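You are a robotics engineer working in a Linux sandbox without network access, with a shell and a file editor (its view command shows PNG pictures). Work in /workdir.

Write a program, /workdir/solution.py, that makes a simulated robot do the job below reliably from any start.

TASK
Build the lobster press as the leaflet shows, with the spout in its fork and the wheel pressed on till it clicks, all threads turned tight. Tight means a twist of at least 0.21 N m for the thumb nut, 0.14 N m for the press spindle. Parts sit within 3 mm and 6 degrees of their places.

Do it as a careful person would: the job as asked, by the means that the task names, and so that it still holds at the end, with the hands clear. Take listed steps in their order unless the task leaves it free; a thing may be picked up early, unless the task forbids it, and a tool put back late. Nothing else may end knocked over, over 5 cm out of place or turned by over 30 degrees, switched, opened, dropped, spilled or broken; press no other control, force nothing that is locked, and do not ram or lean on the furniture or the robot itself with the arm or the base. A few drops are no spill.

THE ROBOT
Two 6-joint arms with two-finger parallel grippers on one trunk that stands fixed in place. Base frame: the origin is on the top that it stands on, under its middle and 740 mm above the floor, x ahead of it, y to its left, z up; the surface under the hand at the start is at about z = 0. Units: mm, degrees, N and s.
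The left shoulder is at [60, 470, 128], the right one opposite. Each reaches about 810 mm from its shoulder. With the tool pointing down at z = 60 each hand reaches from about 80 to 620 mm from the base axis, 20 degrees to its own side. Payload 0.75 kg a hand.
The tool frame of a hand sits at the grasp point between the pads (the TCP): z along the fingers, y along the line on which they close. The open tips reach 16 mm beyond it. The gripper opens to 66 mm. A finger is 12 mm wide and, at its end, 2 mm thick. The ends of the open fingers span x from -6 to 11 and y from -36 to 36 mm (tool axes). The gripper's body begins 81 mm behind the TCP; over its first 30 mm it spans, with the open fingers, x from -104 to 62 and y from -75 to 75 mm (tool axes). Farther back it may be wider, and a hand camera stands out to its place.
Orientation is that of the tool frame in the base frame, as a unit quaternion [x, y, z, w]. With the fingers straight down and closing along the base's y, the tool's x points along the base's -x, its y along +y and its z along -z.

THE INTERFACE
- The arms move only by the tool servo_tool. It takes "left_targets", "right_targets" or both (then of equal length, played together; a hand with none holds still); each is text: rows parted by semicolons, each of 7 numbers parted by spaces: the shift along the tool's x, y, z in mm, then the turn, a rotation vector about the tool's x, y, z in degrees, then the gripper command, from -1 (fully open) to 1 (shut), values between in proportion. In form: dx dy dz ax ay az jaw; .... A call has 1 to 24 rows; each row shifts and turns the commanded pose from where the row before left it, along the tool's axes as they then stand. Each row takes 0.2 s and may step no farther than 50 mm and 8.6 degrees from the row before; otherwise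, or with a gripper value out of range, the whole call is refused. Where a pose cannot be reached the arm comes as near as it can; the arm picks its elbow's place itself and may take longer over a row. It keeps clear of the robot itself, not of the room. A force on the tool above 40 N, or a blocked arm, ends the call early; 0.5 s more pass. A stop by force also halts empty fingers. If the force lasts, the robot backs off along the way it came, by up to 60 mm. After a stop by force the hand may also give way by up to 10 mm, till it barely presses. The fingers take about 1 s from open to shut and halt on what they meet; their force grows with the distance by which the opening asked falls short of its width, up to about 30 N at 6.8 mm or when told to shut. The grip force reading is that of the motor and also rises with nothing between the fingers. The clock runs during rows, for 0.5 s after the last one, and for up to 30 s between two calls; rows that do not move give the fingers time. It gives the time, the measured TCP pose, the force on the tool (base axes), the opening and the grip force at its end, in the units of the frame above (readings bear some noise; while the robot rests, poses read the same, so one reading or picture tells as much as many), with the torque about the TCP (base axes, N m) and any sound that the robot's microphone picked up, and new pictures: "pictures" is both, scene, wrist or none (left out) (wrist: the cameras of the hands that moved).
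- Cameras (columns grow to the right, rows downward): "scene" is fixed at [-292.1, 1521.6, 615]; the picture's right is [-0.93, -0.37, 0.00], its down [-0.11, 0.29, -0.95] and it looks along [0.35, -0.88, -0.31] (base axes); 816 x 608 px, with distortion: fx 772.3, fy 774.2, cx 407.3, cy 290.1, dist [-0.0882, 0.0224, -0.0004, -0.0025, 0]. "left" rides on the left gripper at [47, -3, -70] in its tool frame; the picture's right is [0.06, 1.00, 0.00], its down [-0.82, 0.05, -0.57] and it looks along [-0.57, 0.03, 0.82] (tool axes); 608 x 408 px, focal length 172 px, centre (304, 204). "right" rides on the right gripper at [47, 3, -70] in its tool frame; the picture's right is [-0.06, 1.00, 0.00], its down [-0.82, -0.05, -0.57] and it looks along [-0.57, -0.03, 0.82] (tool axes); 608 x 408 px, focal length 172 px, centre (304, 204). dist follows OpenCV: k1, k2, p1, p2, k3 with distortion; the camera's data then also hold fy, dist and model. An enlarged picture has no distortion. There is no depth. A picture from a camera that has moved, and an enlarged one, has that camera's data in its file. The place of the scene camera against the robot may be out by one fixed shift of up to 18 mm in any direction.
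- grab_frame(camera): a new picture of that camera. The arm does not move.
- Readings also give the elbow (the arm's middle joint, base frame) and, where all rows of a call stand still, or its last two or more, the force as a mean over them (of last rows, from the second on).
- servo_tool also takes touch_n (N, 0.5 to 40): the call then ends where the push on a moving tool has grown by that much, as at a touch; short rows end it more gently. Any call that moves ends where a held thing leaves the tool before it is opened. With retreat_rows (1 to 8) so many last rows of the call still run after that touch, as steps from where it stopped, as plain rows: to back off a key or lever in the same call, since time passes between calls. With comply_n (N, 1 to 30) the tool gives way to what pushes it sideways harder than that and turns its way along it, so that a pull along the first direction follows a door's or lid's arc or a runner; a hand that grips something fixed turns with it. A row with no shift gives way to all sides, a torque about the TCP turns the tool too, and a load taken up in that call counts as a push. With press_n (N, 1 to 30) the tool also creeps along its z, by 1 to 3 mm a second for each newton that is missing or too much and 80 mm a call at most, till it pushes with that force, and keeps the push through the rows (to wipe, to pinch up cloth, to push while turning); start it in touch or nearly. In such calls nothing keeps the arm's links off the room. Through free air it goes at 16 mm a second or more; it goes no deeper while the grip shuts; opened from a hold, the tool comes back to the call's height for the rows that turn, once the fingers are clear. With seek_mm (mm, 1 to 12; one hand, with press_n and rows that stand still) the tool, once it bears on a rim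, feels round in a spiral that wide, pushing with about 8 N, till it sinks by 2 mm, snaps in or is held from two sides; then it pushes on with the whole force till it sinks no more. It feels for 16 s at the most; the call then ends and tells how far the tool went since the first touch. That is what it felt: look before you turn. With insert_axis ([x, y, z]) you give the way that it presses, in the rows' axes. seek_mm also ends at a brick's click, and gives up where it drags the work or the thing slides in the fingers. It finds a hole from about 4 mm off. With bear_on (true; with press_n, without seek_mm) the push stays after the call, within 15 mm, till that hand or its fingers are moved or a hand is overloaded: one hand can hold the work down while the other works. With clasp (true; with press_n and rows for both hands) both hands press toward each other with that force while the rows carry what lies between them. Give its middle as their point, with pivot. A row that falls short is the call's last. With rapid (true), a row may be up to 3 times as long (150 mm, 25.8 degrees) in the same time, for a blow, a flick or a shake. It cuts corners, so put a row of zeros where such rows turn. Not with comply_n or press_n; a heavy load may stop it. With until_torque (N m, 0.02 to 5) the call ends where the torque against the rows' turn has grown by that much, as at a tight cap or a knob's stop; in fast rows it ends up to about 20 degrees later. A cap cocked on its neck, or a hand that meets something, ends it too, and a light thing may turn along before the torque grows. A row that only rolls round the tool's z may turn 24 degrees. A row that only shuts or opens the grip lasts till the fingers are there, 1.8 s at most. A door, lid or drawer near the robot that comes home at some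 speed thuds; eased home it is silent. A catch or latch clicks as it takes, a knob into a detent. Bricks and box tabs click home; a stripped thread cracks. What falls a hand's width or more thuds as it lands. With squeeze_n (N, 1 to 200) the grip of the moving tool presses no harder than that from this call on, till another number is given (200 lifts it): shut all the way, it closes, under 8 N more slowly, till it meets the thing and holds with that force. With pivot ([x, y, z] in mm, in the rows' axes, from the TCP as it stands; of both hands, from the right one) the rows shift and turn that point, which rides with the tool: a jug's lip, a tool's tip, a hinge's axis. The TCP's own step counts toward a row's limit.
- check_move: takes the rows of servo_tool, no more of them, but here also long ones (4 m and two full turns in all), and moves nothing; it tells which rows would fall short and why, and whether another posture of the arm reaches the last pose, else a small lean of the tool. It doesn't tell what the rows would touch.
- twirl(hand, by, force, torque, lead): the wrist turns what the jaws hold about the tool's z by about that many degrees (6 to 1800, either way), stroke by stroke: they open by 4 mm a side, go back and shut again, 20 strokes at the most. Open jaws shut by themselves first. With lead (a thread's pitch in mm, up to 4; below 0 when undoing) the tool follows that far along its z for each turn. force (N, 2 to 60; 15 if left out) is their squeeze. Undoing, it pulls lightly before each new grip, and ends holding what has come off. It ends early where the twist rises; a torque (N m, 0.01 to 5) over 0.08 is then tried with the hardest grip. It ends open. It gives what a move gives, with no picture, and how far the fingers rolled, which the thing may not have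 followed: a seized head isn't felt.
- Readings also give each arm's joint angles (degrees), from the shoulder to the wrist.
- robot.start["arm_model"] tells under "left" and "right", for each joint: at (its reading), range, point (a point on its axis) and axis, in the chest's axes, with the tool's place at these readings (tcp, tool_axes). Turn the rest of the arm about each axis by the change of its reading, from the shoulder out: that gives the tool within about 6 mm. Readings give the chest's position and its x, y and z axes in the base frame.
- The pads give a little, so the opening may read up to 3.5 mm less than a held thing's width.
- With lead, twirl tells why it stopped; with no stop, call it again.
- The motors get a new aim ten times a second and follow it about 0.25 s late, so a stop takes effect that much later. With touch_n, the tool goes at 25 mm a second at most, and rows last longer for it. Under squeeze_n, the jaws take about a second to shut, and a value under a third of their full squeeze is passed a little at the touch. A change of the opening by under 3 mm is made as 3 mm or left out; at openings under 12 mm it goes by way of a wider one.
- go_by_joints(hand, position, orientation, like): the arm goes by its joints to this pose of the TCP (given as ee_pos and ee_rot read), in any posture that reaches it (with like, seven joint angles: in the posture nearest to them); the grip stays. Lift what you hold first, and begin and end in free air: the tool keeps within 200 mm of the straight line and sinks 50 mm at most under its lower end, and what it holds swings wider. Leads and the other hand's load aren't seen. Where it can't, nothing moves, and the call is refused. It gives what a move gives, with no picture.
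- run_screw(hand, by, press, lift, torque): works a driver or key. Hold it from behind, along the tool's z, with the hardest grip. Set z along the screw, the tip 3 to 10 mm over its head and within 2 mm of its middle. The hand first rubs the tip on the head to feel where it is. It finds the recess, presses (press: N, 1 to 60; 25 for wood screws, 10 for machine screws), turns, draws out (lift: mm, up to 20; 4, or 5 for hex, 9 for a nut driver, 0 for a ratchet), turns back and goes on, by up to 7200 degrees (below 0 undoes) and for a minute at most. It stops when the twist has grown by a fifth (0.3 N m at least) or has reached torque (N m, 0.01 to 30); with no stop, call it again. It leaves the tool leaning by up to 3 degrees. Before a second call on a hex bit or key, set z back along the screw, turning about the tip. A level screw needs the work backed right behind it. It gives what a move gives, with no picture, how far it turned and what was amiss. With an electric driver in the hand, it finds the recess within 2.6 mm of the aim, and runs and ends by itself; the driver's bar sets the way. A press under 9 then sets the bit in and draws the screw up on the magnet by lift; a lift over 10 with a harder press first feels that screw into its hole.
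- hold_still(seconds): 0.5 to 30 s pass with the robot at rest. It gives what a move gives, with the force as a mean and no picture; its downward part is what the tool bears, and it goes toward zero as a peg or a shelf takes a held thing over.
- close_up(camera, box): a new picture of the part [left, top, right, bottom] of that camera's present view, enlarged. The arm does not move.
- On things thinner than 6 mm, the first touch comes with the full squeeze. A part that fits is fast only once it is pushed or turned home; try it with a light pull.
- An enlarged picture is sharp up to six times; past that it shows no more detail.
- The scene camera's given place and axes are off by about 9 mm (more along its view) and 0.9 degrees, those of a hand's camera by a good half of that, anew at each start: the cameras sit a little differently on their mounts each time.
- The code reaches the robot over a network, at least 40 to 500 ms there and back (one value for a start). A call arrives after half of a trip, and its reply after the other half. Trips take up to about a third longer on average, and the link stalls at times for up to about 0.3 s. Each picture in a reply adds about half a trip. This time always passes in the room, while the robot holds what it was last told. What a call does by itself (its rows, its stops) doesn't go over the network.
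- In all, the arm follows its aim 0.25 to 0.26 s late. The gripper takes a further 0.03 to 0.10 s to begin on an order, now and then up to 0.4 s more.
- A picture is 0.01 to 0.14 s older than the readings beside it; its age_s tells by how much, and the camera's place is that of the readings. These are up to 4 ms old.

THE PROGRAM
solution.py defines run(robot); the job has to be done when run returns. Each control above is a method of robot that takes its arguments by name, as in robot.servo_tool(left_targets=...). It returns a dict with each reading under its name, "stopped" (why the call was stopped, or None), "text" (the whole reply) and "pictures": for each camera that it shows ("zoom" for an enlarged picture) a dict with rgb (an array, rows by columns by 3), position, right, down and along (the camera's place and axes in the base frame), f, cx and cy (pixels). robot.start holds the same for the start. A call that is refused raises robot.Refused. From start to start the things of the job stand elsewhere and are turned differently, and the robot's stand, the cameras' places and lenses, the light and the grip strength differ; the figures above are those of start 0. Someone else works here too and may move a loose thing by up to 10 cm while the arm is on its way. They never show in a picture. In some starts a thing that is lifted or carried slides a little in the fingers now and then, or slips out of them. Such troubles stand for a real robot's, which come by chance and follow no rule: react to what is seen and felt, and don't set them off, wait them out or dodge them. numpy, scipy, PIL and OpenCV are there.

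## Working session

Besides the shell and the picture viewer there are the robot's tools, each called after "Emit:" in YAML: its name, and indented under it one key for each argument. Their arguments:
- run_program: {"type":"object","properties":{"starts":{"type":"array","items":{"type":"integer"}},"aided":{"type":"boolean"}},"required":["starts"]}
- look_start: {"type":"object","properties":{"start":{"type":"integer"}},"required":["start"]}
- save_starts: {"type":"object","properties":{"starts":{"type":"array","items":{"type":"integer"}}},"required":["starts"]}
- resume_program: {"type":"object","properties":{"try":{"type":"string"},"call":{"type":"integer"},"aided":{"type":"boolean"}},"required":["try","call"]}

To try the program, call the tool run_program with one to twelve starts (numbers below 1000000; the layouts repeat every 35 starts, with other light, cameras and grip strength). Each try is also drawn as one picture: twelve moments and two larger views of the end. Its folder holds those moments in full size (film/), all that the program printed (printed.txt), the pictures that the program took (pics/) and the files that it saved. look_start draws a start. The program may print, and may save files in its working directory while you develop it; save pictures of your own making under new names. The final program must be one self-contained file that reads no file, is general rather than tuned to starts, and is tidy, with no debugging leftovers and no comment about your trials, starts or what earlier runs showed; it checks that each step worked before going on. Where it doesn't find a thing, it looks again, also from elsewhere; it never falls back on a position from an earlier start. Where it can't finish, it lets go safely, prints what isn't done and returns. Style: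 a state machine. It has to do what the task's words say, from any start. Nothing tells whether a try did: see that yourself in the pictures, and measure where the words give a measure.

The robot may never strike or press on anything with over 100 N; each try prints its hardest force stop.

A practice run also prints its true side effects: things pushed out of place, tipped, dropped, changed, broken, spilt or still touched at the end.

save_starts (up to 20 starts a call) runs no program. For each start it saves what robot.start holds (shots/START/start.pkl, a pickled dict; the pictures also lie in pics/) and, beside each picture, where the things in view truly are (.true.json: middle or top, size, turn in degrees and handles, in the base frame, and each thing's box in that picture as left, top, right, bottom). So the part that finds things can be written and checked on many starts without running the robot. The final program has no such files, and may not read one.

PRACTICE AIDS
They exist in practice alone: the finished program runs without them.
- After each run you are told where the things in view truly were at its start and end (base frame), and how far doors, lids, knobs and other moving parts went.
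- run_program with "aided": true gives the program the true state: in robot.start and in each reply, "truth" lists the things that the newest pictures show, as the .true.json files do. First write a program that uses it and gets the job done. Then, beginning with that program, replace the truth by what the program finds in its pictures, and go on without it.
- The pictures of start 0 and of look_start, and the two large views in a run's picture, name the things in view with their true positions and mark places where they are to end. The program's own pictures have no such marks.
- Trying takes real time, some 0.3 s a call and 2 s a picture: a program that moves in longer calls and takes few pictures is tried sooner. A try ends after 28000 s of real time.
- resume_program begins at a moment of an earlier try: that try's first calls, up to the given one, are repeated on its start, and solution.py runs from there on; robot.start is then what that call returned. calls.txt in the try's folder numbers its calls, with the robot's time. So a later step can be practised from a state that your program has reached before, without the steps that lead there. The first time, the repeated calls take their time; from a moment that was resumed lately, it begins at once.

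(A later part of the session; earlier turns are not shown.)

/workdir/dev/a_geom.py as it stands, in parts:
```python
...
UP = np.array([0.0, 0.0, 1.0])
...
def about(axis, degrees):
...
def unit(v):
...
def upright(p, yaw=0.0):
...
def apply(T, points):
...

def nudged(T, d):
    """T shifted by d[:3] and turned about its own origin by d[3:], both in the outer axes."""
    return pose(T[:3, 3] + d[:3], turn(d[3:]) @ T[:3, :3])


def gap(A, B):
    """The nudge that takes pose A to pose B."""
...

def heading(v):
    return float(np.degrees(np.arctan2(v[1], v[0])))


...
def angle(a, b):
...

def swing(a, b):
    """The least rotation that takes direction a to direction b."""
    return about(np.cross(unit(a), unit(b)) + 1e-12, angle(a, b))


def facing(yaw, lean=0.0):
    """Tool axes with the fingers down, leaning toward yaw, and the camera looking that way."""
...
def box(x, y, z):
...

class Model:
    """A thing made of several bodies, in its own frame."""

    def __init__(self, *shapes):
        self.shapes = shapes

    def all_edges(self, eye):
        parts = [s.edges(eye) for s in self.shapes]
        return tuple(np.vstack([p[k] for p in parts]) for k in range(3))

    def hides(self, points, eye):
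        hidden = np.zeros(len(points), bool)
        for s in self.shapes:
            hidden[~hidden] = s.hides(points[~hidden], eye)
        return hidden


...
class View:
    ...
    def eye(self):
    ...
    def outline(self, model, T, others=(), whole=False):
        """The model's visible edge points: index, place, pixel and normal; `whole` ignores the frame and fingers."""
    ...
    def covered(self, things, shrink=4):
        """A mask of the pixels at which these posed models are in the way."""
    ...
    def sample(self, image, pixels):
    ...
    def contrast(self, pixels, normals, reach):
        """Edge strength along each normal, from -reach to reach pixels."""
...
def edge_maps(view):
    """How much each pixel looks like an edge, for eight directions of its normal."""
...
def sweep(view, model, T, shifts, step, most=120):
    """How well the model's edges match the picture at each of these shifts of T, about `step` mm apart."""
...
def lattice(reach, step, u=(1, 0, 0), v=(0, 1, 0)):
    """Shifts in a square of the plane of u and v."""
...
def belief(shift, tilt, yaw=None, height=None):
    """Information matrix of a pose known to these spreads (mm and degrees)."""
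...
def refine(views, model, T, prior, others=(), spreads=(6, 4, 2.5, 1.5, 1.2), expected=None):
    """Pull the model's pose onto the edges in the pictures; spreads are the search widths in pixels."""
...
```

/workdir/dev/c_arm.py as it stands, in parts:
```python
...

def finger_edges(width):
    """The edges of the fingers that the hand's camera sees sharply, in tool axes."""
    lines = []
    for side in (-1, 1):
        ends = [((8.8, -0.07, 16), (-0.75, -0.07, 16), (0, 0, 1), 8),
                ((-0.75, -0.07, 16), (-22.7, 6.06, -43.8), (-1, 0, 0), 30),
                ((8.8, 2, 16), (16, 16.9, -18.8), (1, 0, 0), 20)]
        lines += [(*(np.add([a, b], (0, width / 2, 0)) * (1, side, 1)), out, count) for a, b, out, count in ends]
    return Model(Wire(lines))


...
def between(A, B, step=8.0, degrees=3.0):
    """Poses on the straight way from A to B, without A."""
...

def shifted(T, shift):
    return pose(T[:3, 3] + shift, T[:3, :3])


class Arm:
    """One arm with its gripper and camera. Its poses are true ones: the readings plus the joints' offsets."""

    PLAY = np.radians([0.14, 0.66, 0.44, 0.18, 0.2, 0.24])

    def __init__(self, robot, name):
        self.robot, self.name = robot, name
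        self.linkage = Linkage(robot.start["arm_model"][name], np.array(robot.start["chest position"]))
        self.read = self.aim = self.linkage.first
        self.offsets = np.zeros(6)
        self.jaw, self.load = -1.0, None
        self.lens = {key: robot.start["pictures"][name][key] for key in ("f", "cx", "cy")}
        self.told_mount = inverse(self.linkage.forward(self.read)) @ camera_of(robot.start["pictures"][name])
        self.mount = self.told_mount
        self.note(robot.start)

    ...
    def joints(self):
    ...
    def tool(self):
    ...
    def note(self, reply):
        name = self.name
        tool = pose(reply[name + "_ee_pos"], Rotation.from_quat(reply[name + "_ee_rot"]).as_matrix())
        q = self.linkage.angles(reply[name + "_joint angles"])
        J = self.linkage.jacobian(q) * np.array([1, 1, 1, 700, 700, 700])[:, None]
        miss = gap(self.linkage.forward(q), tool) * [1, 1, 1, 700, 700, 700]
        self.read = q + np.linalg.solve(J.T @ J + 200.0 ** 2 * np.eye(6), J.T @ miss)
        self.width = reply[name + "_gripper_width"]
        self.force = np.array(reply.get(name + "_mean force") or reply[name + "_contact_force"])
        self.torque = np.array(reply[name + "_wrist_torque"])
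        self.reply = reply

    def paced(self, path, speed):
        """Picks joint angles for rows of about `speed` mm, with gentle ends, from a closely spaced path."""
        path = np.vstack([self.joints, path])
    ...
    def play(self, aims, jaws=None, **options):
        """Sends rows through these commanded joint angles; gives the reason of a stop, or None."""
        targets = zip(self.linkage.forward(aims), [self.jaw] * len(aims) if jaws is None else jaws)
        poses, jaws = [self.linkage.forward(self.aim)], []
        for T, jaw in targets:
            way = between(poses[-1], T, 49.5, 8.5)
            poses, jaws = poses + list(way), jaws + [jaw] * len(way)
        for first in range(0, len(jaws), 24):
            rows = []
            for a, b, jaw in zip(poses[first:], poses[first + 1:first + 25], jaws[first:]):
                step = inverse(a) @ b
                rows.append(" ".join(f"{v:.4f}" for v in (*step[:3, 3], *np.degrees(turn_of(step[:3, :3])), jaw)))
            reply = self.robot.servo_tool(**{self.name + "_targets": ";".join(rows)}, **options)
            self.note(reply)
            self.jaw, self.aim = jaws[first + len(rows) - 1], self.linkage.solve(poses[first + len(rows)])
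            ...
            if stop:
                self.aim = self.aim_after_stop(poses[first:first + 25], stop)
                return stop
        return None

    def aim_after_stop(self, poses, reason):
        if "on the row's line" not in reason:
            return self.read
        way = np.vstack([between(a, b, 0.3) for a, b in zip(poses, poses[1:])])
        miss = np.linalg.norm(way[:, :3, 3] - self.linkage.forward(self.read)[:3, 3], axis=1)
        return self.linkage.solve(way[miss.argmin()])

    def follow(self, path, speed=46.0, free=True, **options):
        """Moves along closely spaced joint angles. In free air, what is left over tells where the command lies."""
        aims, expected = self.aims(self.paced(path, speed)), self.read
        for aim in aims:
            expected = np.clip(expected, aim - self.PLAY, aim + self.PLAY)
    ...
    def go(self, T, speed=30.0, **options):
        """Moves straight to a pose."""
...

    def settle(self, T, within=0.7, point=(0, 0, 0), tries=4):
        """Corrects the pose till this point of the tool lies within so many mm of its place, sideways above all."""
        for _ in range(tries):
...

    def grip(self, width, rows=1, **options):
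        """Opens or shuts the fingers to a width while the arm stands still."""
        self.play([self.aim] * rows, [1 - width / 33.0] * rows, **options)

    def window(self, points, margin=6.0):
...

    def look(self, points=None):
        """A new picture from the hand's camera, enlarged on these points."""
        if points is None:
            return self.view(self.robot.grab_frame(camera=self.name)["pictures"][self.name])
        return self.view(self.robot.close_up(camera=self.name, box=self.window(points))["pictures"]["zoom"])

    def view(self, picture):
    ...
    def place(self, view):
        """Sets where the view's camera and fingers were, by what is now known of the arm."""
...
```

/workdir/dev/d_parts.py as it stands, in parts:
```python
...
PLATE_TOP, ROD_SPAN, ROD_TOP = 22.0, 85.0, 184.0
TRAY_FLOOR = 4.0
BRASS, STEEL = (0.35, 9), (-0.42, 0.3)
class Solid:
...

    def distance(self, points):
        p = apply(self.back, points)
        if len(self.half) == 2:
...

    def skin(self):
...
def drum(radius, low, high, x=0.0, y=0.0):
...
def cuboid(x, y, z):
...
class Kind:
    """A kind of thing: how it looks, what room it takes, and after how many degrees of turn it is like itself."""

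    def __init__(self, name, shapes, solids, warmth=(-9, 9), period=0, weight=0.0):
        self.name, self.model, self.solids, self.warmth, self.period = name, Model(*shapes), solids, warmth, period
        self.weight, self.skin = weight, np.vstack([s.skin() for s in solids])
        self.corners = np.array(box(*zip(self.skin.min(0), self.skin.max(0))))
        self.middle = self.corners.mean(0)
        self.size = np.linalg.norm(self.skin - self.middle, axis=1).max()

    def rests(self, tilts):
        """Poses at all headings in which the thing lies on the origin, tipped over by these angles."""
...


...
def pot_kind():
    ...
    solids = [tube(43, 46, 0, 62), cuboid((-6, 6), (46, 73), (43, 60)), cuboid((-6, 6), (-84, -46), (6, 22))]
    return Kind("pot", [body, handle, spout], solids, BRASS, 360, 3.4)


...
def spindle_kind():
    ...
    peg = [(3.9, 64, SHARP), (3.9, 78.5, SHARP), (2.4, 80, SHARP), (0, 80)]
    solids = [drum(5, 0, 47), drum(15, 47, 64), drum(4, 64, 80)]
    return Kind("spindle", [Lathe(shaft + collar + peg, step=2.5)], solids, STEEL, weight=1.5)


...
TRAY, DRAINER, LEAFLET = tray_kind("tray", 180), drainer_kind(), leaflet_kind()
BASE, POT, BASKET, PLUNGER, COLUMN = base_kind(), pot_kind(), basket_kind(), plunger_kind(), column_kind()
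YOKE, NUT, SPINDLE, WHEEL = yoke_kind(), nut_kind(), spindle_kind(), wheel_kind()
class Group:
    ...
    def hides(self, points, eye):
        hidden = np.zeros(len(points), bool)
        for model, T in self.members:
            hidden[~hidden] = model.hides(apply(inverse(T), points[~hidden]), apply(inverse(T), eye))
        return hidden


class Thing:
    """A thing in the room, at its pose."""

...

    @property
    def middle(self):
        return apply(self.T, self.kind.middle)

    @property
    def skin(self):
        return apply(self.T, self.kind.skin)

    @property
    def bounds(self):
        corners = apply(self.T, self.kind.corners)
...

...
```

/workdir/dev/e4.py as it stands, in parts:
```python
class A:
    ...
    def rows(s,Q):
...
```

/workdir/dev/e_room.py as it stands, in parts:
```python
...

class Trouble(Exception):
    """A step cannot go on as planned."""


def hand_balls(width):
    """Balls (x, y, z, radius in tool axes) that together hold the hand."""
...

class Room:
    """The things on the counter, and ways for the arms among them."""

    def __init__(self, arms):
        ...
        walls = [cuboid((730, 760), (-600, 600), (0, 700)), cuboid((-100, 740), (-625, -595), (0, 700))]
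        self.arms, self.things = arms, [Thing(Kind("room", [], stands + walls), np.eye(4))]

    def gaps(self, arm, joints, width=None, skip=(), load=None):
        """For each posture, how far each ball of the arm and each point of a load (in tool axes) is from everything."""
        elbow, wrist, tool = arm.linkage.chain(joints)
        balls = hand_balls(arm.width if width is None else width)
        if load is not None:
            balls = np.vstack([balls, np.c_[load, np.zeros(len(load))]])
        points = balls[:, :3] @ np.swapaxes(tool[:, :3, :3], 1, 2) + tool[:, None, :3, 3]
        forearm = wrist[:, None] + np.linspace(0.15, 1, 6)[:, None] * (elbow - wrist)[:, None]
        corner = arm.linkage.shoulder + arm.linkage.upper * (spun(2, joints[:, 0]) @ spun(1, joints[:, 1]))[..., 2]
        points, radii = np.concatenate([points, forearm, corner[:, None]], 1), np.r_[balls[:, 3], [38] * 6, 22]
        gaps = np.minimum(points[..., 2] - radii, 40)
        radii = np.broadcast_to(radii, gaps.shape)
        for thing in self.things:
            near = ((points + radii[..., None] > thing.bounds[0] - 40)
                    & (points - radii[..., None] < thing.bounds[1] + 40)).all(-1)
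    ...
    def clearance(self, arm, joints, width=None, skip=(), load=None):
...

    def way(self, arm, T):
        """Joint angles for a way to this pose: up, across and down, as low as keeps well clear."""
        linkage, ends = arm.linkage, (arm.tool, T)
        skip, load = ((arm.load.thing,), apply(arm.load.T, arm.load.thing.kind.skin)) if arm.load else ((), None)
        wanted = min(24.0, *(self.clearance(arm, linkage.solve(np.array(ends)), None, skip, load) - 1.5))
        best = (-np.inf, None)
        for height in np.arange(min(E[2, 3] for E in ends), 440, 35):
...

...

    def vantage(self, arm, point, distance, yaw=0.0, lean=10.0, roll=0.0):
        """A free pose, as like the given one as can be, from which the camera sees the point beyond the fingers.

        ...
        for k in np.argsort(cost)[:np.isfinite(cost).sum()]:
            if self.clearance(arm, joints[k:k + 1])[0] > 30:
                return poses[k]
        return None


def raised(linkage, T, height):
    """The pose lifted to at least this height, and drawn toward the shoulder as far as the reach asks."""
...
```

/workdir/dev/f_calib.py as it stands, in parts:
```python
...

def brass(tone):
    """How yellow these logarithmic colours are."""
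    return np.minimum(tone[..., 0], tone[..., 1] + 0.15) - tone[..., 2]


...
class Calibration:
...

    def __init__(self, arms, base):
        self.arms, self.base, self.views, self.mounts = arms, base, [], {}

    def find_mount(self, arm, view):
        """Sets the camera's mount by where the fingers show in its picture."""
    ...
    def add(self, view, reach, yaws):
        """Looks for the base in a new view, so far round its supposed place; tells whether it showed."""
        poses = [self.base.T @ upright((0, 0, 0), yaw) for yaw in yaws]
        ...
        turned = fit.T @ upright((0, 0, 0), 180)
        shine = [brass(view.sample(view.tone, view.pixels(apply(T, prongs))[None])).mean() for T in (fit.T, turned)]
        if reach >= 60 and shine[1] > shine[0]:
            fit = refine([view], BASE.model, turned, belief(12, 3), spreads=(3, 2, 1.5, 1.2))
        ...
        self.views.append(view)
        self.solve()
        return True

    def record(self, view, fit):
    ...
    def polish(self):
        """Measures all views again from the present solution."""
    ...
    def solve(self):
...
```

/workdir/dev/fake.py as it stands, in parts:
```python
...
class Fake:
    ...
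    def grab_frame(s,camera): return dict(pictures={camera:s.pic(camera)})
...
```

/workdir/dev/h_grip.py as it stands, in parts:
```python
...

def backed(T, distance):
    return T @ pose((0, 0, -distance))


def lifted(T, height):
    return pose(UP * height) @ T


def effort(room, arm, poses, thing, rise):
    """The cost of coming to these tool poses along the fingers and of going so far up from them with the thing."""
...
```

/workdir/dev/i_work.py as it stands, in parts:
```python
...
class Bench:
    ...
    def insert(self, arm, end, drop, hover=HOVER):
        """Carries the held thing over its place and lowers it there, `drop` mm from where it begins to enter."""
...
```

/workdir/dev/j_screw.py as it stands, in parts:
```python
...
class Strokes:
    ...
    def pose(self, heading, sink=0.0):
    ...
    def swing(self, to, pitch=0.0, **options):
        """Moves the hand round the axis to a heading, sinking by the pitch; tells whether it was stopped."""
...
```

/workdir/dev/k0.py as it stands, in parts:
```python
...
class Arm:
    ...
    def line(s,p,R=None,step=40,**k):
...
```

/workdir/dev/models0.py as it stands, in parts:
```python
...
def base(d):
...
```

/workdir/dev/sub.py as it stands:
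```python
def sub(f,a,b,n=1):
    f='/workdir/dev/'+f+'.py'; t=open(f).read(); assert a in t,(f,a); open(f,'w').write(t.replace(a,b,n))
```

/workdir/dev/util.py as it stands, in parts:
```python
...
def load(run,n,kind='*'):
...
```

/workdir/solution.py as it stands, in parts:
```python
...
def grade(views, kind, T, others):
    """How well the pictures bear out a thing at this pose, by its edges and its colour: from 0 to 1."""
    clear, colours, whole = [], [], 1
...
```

View /workdir/v/a.png

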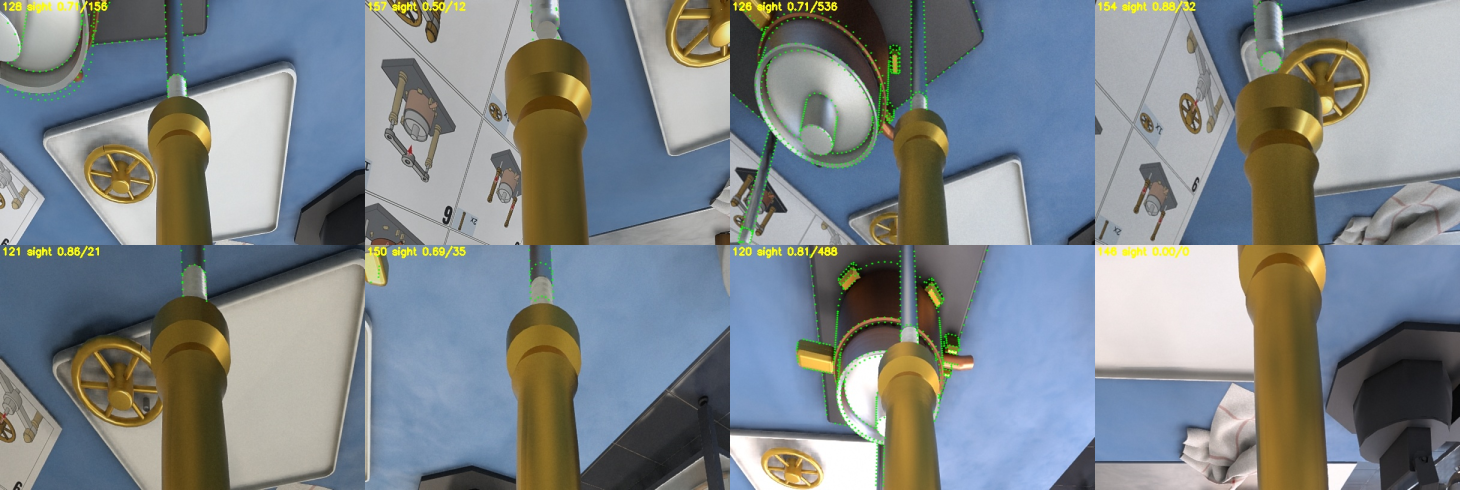

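```bash
cd /workdir; mkdir -p old && cp -r dev old/dev_ctx5; cat dev/sub.py; python3 - <<'P'
import re
def sub(f,a,b,n=1):
    p='/workdir/dev/'+f+'.py'; t=open(p).read(); assert t.count(a)>=1,(f,a); open(p,'w').write(t.replace(a,b) if n==0 else t.replace(a,b,n))
# --- geometry: bounding ball
sub('a_geom','''    """A thing made of several bodies, in its own frame."""

    def __init__(self, *shapes):
        self.shapes = shapes
''','''    """A thing made of several bodies, in its own frame, and a ball (centre and radius) that holds it."""

    def __init__(self, *shapes, ball=(np.zeros(3), np.inf)):
        self.shapes, self.ball = shapes, ball
''')
sub('a_geom','''        hidden = np.zeros(len(points), bool)
        for s in self.shapes:
            hidden[~hidden] = s.hides(points[~hidden], eye)
        return hidden
''','''        hidden = np.zeros(len(points), bool)
        near = np.linalg.norm(np.cross(unit(points - eye), self.ball[0] - eye), axis=1) < self.ball[1]
        for s in self.shapes:
            doubtful = near & ~hidden
            if doubtful.any():
                hidden[doubtful] = s.hides(points[doubtful], eye)
        return hidden
''')
# --- arm
sub('c_arm','''def finger_edges(width):''','''class Trouble(Exception):
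    """A step cannot go on as planned."""


def finger_edges(width):''')
sub('c_arm','''        self.jaw, self.load = -1.0, None
''','''        self.jaw, self.load, self.clicks = -1.0, None, 0
''')
sub('c_arm','''        self.force = np.array(reply.get(name + "_mean force") or reply[name + "_contact_force"])
        self.torque = np.array(reply[name + "_wrist_torque"])
        self.reply = reply
''','''        self.torque = np.array(reply[name + "_wrist_torque"])
        sounds = " ".join(line for line in reply["text"].split("\\n") if line.startswith("heard"))
        self.clicks += "snap" in sounds or "click" in sounds
''')
sub('c_arm','''        """Sends rows through these commanded joint angles; gives the reason of a stop, or None."""''',
'''        """Sends rows through these commanded joint angles; tells whether they were stopped, as options allow."""''')
sub('c_arm','''                self.aim = self.aim_after_stop(poses[first:first + 25], stop)
                return stop
        return None
''','''                self.aim = self.aim_after_stop(poses[first:first + 25], stop)
                if "left the tool" in stop:
                    self.let_go()
                    raise Trouble(f"a part slipped out of the {self.name} hand")
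                if not options:
                    raise Trouble(f"the {self.name} arm did not get through: {stop}")
                return True
        return False

    def let_go(self):
        """Notes that the load has left the hand here."""
        if self.load:
            self.load.thing.T = self.tool @ self.load.T
        self.load = None
''')
sub('c_arm','''    def settle(self''','''    def feel(self, T, touch, free=False):
        """Moves slowly toward a pose, on past the joints' own friction, till it is there or something is in the way."""
        for _ in range(12):
            before = self.tool
            if not self.go(T, 15, free=free, touch_n=touch) or np.linalg.norm(gap(before, self.tool)[:3]) < 1:
                break

    def settle(self''')
sub('c_arm','''    def grip(self, width, rows=1, **options):
        """Opens or shuts the fingers to a width while the arm stands still."""
        self.play([self.aim] * rows, [1 - width / 33.0] * rows, **options)
''','''    def grip(self, width):
        """Opens or shuts the fingers to a width while the arm stands still."""
        self.play([self.aim], [1 - width / 33.0])

    def press(self, force, rows, **options):
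        """Bears on what the hand touches for so many still rows."""
        self.play([self.aim] * rows, press_n=force, **options)
        self.aim = self.read
''')
sub('c_arm','''    def look(self, points=None):
        """A new picture from the hand's camera, enlarged on these points."""
        if points is None:
            return self.view(self.robot.grab_frame(camera=self.name)["pictures"][self.name])
''','''    def look(self, points=None):
        """A new picture from the hand's camera, whole or enlarged on these points."""
        if points is None:
            return self.view(self.robot.grab_frame(camera=self.name)["pictures"][self.name])
''')
sub('c_arm','''def shifted(T, shift):
    return pose(T[:3, 3] + shift, T[:3, :3])


''','')
sub('a_geom','''def nudged(T, d):''','''def shifted(T, shift):
    return pose(T[:3, 3] + shift, T[:3, :3])


def lifted(T, height):
    return pose(UP * height) @ T


def backed(T, distance):
    return T @ pose((0, 0, -distance))


def pivoted(T, point, R):
    return pose(point - R @ point, R) @ T


def nudged(T, d):''')
sub('a_geom','''def heading(v):''','''def apart(A, B):
    """How far two poses differ, in mm and in degrees."""
    d = gap(A, B)
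    return float(np.linalg.norm(d[:3])), float(np.degrees(np.linalg.norm(d[3:])))


def heading(v):''')
sub('a_geom','''def swing(a, b):
    """The least rotation that takes direction a to direction b."""
    return about(np.cross(unit(a), unit(b)) + 1e-12, angle(a, b))


''','')
sub('a_geom','''class Model:''','''def around(point, x, y, z=0.0):
    """The corners of a box with these half sizes."""
    return point + np.array(box((-x, x), (-y, y), (-z, z)))


class Model:''')
sub('h_grip','''def backed(T, distance):
    return T @ pose((0, 0, -distance))


def lifted(T, height):
    return pose(UP * height) @ T


''','')
# --- parts
sub('d_parts','''        self.name, self.model, self.solids, self.warmth, self.period = name, Model(*shapes), solids, warmth, period
        self.weight, self.skin = weight, np.vstack([s.skin() for s in solids])
''','''        self.name, self.solids, self.warmth, self.period, self.weight = name, solids, warmth, period, weight
        self.skin = np.vstack([s.skin() for s in solids])
''')
sub('d_parts','''        self.size = np.linalg.norm(self.skin - self.middle, axis=1).max()
''','''        self.size = np.linalg.norm(self.skin - self.middle, axis=1).max()
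        self.model = Model(*shapes, ball=(self.middle, self.size + 5))
''')
sub('d_parts','solids, BRASS, 360, 3.4)','solids, BRASS, weight=3.4)')
sub('d_parts','''    solids = [drum(5, 0, 47), drum(15, 47, 64), drum(4, 64, 80)]''','''    solids = [drum(15, 47, 64), drum(5, 0, 47), drum(4, 64, 80)]''')
sub('d_parts','''    """A kind of thing: how it looks, what room it takes, and after how many degrees of turn it is like itself."""
''','''    """A kind of thing: its look, the room it takes (its main body first), its colour's range from blue to red,
    the turn in degrees after which it looks the same (0 if it is round) and its weight in N."""
''')
sub('d_parts','''    def distance(self, points):
        local =''','''    @property
    def tilt(self):
        return angle(self.T[:3, 2], UP)

    @property
    def core(self):
        return apply(self.T, self.kind.solids[0].frame[:3, 3])

    def distance(self, points):
        local =''')
# --- room
sub('e_room','''class Trouble(Exception):
    """A step cannot go on as planned."""


''','')
sub('e_room','''    """The things on the counter, and ways for the arms among them."""
''','''    """The things on the counter, those still to be found, the hand's poses at mishaps, and ways for the arms."""
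''')
sub('e_room','''        self.arms, self.things = arms, [Thing(Kind("room", [], stands + walls), np.eye(4))]
''','''        self.arms, self.things = arms, [Thing(Kind("room", [], stands + walls), np.eye(4))]
        self.missing, self.mishaps = [], []

    def but(self, *skip):
        return [thing for thing in self.things if thing not in skip]

    def floor(self, point):
        """The height of what bears a thing at this point."""
        on_tray = any(t.kind in (TRAY, DRAINER) and t.distance(point * [1, 1, 0]) < 0.5 for t in self.things)
        return TRAY_FLOOR * on_tray

    def lose(self, thing):
        if thing in self.things:
            self.things.remove(thing)
            self.missing.append(thing)
''')
t=open('/workdir/dev/e_room.py').read()
i,j=t.index('    def way(self'),t.index('    def vantage(')
t=t[:i]+'''    def margin(self, arm, joints):
        """The least clearance of the arm and its load over these postures."""
        if arm.load:
            return self.clearance(arm, joints, None, (arm.load.thing,), apply(arm.load.T, arm.load.thing.kind.skin)).min()
        return self.clearance(arm, joints).min()

    def way(self, arm, T):
        """Joint angles for a way to this pose: up, across and down, as low as keeps well clear."""
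        linkage, ends = arm.linkage, (arm.tool, T)
        at_ends = self.margin(arm, linkage.solve(np.array(ends))) - 1.5
        lowest = max([min(E[2, 3] for E in ends)] + [t.kind.corners[:, 2].max() + 45 for t in self.missing])
        best = (-np.inf, None)
        for height in np.arange(min(lowest, 439), 440, 35):
            up, down = (linkage.solve(between(E, raised(linkage, E, height))) for E in ends)
            across = np.linspace(up[-1], down[-1], int(np.abs(down[-1] - up[-1]).max() / 0.02) + 2)
            path = np.vstack([up, across, down[::-1], linkage.solve(T)])
            upright_legs = self.margin(arm, np.vstack([up[::2], down[::2]]))
            clear = min(self.margin(arm, across[::2]), upright_legs if upright_legs < at_ends else np.inf)
            if np.abs(np.diff(path, axis=0)).max() < 0.5:
                best = max(best, (clear, path), key=lambda option: option[0])
            if best[0] >= 24:
                break
        if best[0] < 4:
            raise Trouble(f"the {arm.name} arm finds no clear way")
        return best[1]

    def travel(self, arm, T):
        arm.follow(self.way(arm, T), 36.0 if arm.load else 46.0)

    def park(self, arm):
        """Takes an arm to its own side, high above the counter."""
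        rest = pose(arm.linkage.shoulder * [1, 0.95, 0] + [290, 0, 280], facing(0))
        if apart(arm.tool, rest)[0] > 30:
            self.travel(arm, rest)

    def use(self, arm):
        """Makes room for an arm."""
        for other in self.arms:
            if other is not arm:
                self.park(other)

'''+t[j:]
t=t.replace('''        return None


def raised''','''        raise Trouble(f"the {arm.name} camera finds no place to look from")


def raised''')
open('/workdir/dev/e_room.py','w').write(t)
P
python3 - <<'P'
import pickle
s=pickle.load(open('/workdir/shots/0/start.pkl','rb')); print([k for k in s])
P
```

```text
def sub(f,a,b,n=1):
    f='/workdir/dev/'+f+'.py'; t=open(f).read(); assert a in t,(f,a); open(f,'w').write(t.replace(a,b,n))
['stopped', 'text', 'time', 'left_ee_pos', 'left_ee_rot', 'left_contact_force', 'left_wrist_torque', 'left_gripper_width', 'left_grip_force', 'left_joint angles', 'left_elbow', 'right_ee_pos', 'right_ee_rot', 'right_contact_force', 'right_wrist_torque', 'right_gripper_width', 'right_grip_force', 'right_joint angles', 'right_elbow', 'chest position', 'chest axes', 'pictures', 'arm_model']
```

```bash
cd /workdir; python3 - <<'P'
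import sys; sys.path.insert(0,'/workdir/dev')
from sub import sub
sub('e_room','''        raise Trouble(f"the {arm.name} camera finds no place to look from")
''','''        return None

    def watch(self, arm, point, area, *posture):
        """Takes the camera to a vantage; gives a list with its picture of the area, empty if there is no such place."""
        T = self.vantage(arm, point, *posture)
        if T is None:
            return []
        self.use(arm)
        self.travel(arm, T)
        return [arm.look(area)]
''')
sub('e_room','''        lowest = max([min(E[2, 3] for E in ends)] + [t.kind.corners[:, 2].max() + 45 for t in self.missing])
        best = (-np.inf, None)
        for height in np.arange(min(lowest, 439), 440, 35):
''','''        best = (-np.inf, -np.inf, None)
        for height in np.arange(np.clip(min(E[2, 3] for E in ends), self.safe_height, 439), 440, 35):
''')
sub('e_room','''            upright_legs = self.margin(arm, np.vstack([up[::2], down[::2]]))
            clear = min(self.margin(arm, across[::2]), upright_legs if upright_legs < at_ends else np.inf)
            if np.abs(np.diff(path, axis=0)).max() < 0.5:
                best = max(best, (clear, path), key=lambda option: option[0])
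            if best[0] >= 24:
                break
        if best[0] < 4:
            raise Trouble(f"the {arm.name} arm finds no clear way")
        return best[1]
''','''            legs, clear = self.margin(arm, np.vstack([up[::2], down[::2]])), self.margin(arm, across[::2])
            if np.abs(np.diff(path, axis=0)).max() < 0.5:
                worst = min(clear, legs if legs < at_ends else np.inf, 12)
                best = max(best, (worst, clear, path), key=lambda option: option[:2])
            if best[0] >= 4 and best[1] >= 24:
                break
        if best[0] < 4:
            raise Trouble(f"the {arm.name} arm finds no clear way")
        return best[2]
''')
sub('e_room','''    def but(self''','''    @property
    def safe_height(self):
        """How high a hand has to be to pass over whatever is still to be found."""
        return max((thing.kind.corners[:, 2].max() + 45 for thing in self.missing), default=0.0)

    def but(self''')
sub('e_room','''            if self.clearance(arm, joints[k:k + 1])[0] > 30:''','''            if poses[k, 2, 3] > self.safe_height and self.clearance(arm, joints[k:k + 1], None, self.arms)[0] > 30:''')
sub('e_room','''        if arm.load:
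            return self.clearance(arm, joints, None, (arm.load.thing,), apply(arm.load.T, arm.load.thing.kind.skin)).min()
        return self.clearance(arm, joints).min()
''','''        skip, load = ((arm.load.thing,), apply(arm.load.T, arm.load.thing.kind.skin)) if arm.load else ((), None)
        return self.clearance(arm, joints, None, skip, load).min()
''')
sub('e_room','''class Room:''','''UNSEEN = Thing(Kind("unseen", [], [cuboid((130, 600), (-400, 450), (0, ROD_TOP)),
                                   cuboid((590, 700), (-400, 450), (0, 270))]), np.eye(4))


class Room:''')
sub('e_room','''stands + walls), np.eye(4))]''','''stands + walls), np.eye(4)), UNSEEN]''')
# --- calibration
sub('f_calib','''def brass(tone):
    """How yellow these logarithmic colours are."""
    return np.minimum(tone[..., 0], tone[..., 1] + 0.15) - tone[..., 2]
''','''def brass(view, points):
    """How yellow the picture is at these points."""
    red, green, blue = view.sample(view.tone, view.pixels(points)[None])[0].T
    return float(np.mean(np.minimum(red, green + 0.15) - blue))
''')
sub('f_calib','''
    def __init__(self, arms, base):
        self.arms, self.base, self.views, self.mounts = arms, base, [], {}
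''','''    POSTURES = [(400, 0, 20, 0), (330, 55, 32, -45), (330, -55, 32, 45), (350, 0, 50, 0), (310, 0, 12, 150),
                (310, 0, 20, -100)]

    def __init__(self, room, base):
        self.room, self.arms, self.base, self.views, self.mounts = room, room.arms, base, [], {}

    def run(self):
        """Looks at the base with each hand from many sides, and checks that all the pictures agree."""
        for arm in self.arms:
            arm.offsets = np.zeros(6)
            arm.go(lifted(arm.tool, max(0.0, 270 - arm.tool[2, 3])))
            self.find_mount(arm, arm.look())
        for arm in self.arms:
            for posture in self.POSTURES:
                point = self.base.T[:3, 3] + 40 * UP
                for view in self.room.watch(arm, point, self.base.skin if self.views else around(point, 190, 190), *posture):
                    if self.views:
                        self.add(view, 44, range(-8, 9, 4))
                    else:
                        self.add(view, 150, range(0, 180, 6))
            if sum(view.arm is arm for view in self.views) < 4:
                raise Trouble(f"the {arm.name} camera does not find the base")
        self.polish()
        if any(view.share < 0.4 or apart(view.camera @ view.base, self.base.T)[0] > 4.5 for view in self.views):
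            raise Trouble("the pictures of the base do not agree")
''')
sub('f_calib','''        """Looks for the base in a new view, so far round its supposed place; tells whether it showed."""''','''        """Looks for the base in a new view, so far round its supposed place, and uses the view if it shows."""''')
sub('f_calib','''            return False
''','''            return
''')
sub('f_calib','''        shine = [brass(view.sample(view.tone, view.pixels(apply(T, prongs))[None])).mean() for T in (fit.T, turned)]
        if reach >= 60 and shine[1] > shine[0]:''','''        if not self.views and brass(view, apply(turned, prongs)) > brass(view, apply(fit.T, prongs)):''')
sub('f_calib','''        self.solve()
        return True
''','''        self.solve()
''')
P
cat > dev/g_find.py <<'P'
from f_calib import *


# ------------------------------------------------------------------ finding things

SURE, CLEAR, FAINT = 0.45, 0.33, 0.22
LAID_OUT = {SPINDLE: (0, 92)}
FALLEN = {SPINDLE: (0, 92), COLUMN: (0, 90), NUT: (0, 90)}


def screens(things):
    return [(thing.kind.model, thing.T) for thing in things]


def grade(views, kind, T, others):
    """How well the pictures bear out a thing at this pose, by its edges and its colour: from 0 to 1."""
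    clear, colours, whole = [], [], 1
    for view in views:
        _, _, pixels, normals = view.outline(kind.model, T, screens(others))
        if len(pixels) > 3:
            strength = view.contrast(pixels, normals, 7)
            edge, beside = strength[:, 6:9].max(1), strength[:, [0, 1, 2, 3, 4, 10, 11, 12, 13, 14]].mean(1)
            clear.append(np.maximum(edge - 0.8 * beside - 0.01, 0) / (edge + 0.03))
            inside = view.sample(view.tone, (pixels - 2.5 * normals)[None])[0]
            colours.append(inside[:, 0] - inside[:, 2])
            whole = max(whole, len(view.outline(kind.model, T, whole=True)[0]))
    if not clear:
        return 0.0
    clear, colours = np.concatenate(clear), np.concatenate(colours)
    fitting = np.mean((colours > kind.warmth[0]) & (colours < kind.warmth[1]))
    return float(clear.sum() / max(len(clear), 0.6 * whole) * min(fitting / 0.7, 1))


def candidates(view, kind, rests, region, step):
    """Scores and poses at which the picture's edges suggest the thing, the best two for each tile and rest."""
    low, high = region[:, :2].min(0), region[:, :2].max(0)
    counts = np.ceil((high - low) / max(140.0, 1.5 * kind.size)).astype(int)
    size = (high - low) / counts
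    shifts = lattice(size.max() / 2, step)
    shifts = shifts[(np.abs(shifts[:, :2]) < size / 2 + step).all(1)]
    found = []
    for index in np.ndindex(*counts):
        centre = np.r_[low + size * (np.array(index) + 0.5), 0]
        seen = shifts[view.inside(view.pixels(centre + shifts + UP * (rests[-1][2, 3] + 10)), -kind.size / 4)]
        for T in rests if len(seen) else ():
            T = shifted(T, centre)
            scores = sweep(view, kind.model, T, seen, step, 80)
            for _ in range(2):
                found.append((scores.max(), shifted(T, seen[scores.argmax()]), view))
                scores = np.where(np.linalg.norm(seen - seen[scores.argmax()], axis=1) < 20, -1, scores)
    return found


def handle_first(view, T):
    """A pot's pose, turned about its axis to where its edges fit and its handle is of brass."""
    def merit(U):
        shine = brass(view, apply(U, [(0, y, 58) for y in (55, 60, 65)]))
        return sweep(view, POT.model, U, np.zeros((1, 3)), 4)[0] + 0.1 * np.clip(shine, 0, 0.9)

    return max((T @ upright((0, 0, 0), yaw) for yaw in range(0, 360, 4)), key=merit)


def hunt(views, kind, rests, region, others, prior):
    """Grades and things of this kind, the best first, that rest in one of these ways within a region."""
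    def free(T):
        return all(other.distance(Thing(kind, T).core) > -4.5 for other in others)

    step = np.clip(kind.size / 16, 4, 10)
    tried, graded = [], []
    for _, T, view in sorted((c for v in views for c in candidates(v, kind, rests, region, step)), key=lambda c: -c[0]):
        if any(np.linalg.norm(gap(T, U) * [1, 1, 1, *[kind.size] * 3]) < 3 * step for U in tried) or not free(T):
            continue
        tried.append(T)
        spreads = np.geomspace(np.clip(step * view.f / view.local(T[:3, 3])[2], 3, 10), 2, 4)
        near = refine([view], kind.model, T, prior, screens(others), spreads).T
        if kind is POT:
            T = near = handle_first(view, near)
        near = refine(views, kind.model, near, prior, screens(others), (5, 3, 2, 1.5), expected=T).T
        if free(near):
            graded.append((grade(views, kind, near, others), Thing(kind, near)))
        if len(tried) == 8:
            break
    return sorted(graded, key=lambda option: -option[0])


def explain(views, things):
    """Takes the edges of known things out of the search for others."""
    for view in views:
        edge_maps(view)
        view.clear &= ~view.covered(screens(things))


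class Lookout:
    """Finds the things on the counter with the hands' cameras."""

    SPOTS = np.array(box((130, 320, 510, 650), range(-450, 510, 190), (0,)), float)
    SIDES = {"left": (310, TRAY, (POT, BASKET, WHEEL, PLUNGER)),
             "right": (-200, DRAINER, (COLUMN, COLUMN, YOKE, NUT, NUT, SPINDLE))}

    def __init__(self, room):
        self.room = room

    def nearest_arm(self, point):
        return min(self.room.arms, key=lambda arm: np.linalg.norm(point - arm.linkage.shoulder))

    def overview(self, arm, yaw):
        """Pictures of an arm's side of the counter, and of the leaflet behind it."""
        def watch(point, area, distance, lean):
            return self.room.watch(arm, point, area, distance, yaw - heading(point - arm.linkage.shoulder), lean)

        y = self.SIDES[arm.name][0]
        points = np.array([(270, y, 10), (410, y, 10), (550, y, 10)], float)
        views = [view for p, lean in zip(points, (0, 5, 25)) for view in watch(p, around(p, 90, 190), 350, lean)]
        return views, watch(np.array([580, 0.4 * y + 30, 70]), None, 400, 40)

    def survey(self, yaw):
        """Finds the leaflet, the trays and the parts; parts that do not show well stay on the list of the missing."""
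        room, flat = self.room, belief(20, 0.1, 8, 0.5)
        pictures = {arm: self.overview(arm, yaw) for arm in room.arms[::-1]}
        facing_us = [upright((0, 0, 0), a) for a in range(-120, -59, 3)]
        found = hunt([view for _, far in pictures.values() for view in far], LEAFLET, facing_us,
                     around((620, 50, 0), 80, 220), [], flat)
        if not found or found[0][0] < CLEAR:
            raise Trouble("the leaflet does not show")
        room.things = room.but(UNSEEN) + [found[0][1]]
        sides = [(*self.SIDES[arm.name], views) for arm, (views, _) in pictures.items()]
        wanted = [[Thing(kind, pose((360, y, 0))) for kind in kinds] for y, _, kinds, _ in sides]
        room.missing = sum(wanted, [])
        for y, tray, _, views in sides:
            explain(views, room.things)
            for mark, thing in hunt(views, tray, tray.rests([0]), around((360, y, 0), 90, 90), [], flat)[:1]:
                room.things += [thing] if mark > CLEAR else []
                explain(views, room.things[-1:])
        return [(thing, views) for things, (*_, views) in zip(wanted, sides) for thing in things]

    def pick_out(self, thing, views):
        """Looks for a part in the pictures of the survey, and closer where these leave doubt."""
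        kind = thing.kind
        rests = [lifted(T, TRAY_FLOOR) for T in kind.rests(LAID_OUT.get(kind, [0]))]
        prior = belief(10, 6, 10, 4) if kind in (YOKE, WHEEL, SPINDLE) else belief(10, 1, 10, 2)
        found = hunt(views, kind, rests, around(thing.T[:3, 3] + [40, 0, 0], 230, 200), self.room.things, prior)
        if found and found[0][0] > SURE:
            self.accept(thing, found[0][1].T)
        else:
            self.follow_up(thing, found, [])
        if thing in self.room.things:
            explain(views, [thing])

    def accept(self, thing, T):
        thing.T = T
        self.room.missing.remove(thing)
        self.room.things.append(thing)

    def hunt_near(self, views, kind, point, reach, heights):
        rests = [lifted(T, z) for z in heights for T in kind.rests(FALLEN.get(kind, [0]))]
        return hunt(views, kind, rests, around(point, reach, reach), self.room.things, belief(8, 5, 8, 4))

    def pinpoint(self, thing, point, heights):
        """Looks closely from two sides for a missing thing near a point; tells whether it is there."""
        arm, area = self.nearest_arm(point), around(point, thing.kind.size + 35, thing.kind.size + 35)
        views = [view for yaw in (-40, 40) for view in self.room.watch(arm, point, area, 240, yaw, 15)]
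        for mark, found in self.hunt_near(views, thing.kind, point, 40, heights)[:1]:
            if mark > CLEAR:
                self.accept(thing, found.T)
        return thing in self.room.things

    def follow_up(self, thing, found, rejected):
        """Looks closely at the two best new leads; tells whether the thing is at one of them."""
        looks = 0
        for mark, lead in found:
            if mark > FAINT and looks < 2 and all(np.linalg.norm(lead.middle - other) > 30 for other in rejected):
                if self.pinpoint(thing, lead.middle, [max(lead.bounds[0][2], 0)]):
                    return True
                rejected.append(lead.middle)
                looks += 1
        return False

    def find(self, thing, base):
        """Searches the counter for a missing thing, from where it last was outward, and again from another side."""
        last = thing.middle * [1, 1, 0]
        for yaw in (0, 55):
            rejected = []
            for spot in [last, *sorted(self.SPOTS, key=lambda spot: np.linalg.norm(spot - last))]:
                views = self.room.watch(self.nearest_arm(spot), spot, around(spot, 130, 130), 330, yaw)
                explain(views, self.room.things)
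                heights = [TRAY_FLOOR, PLATE_TOP] if base.distance(spot) < 120 else [TRAY_FLOOR]
                if self.follow_up(thing, self.hunt_near(views, thing.kind, spot, 130, heights), rejected):
                    return
        raise Trouble(f"the {thing.kind.name} is nowhere to be seen")
P
```

```text
(no output)
```

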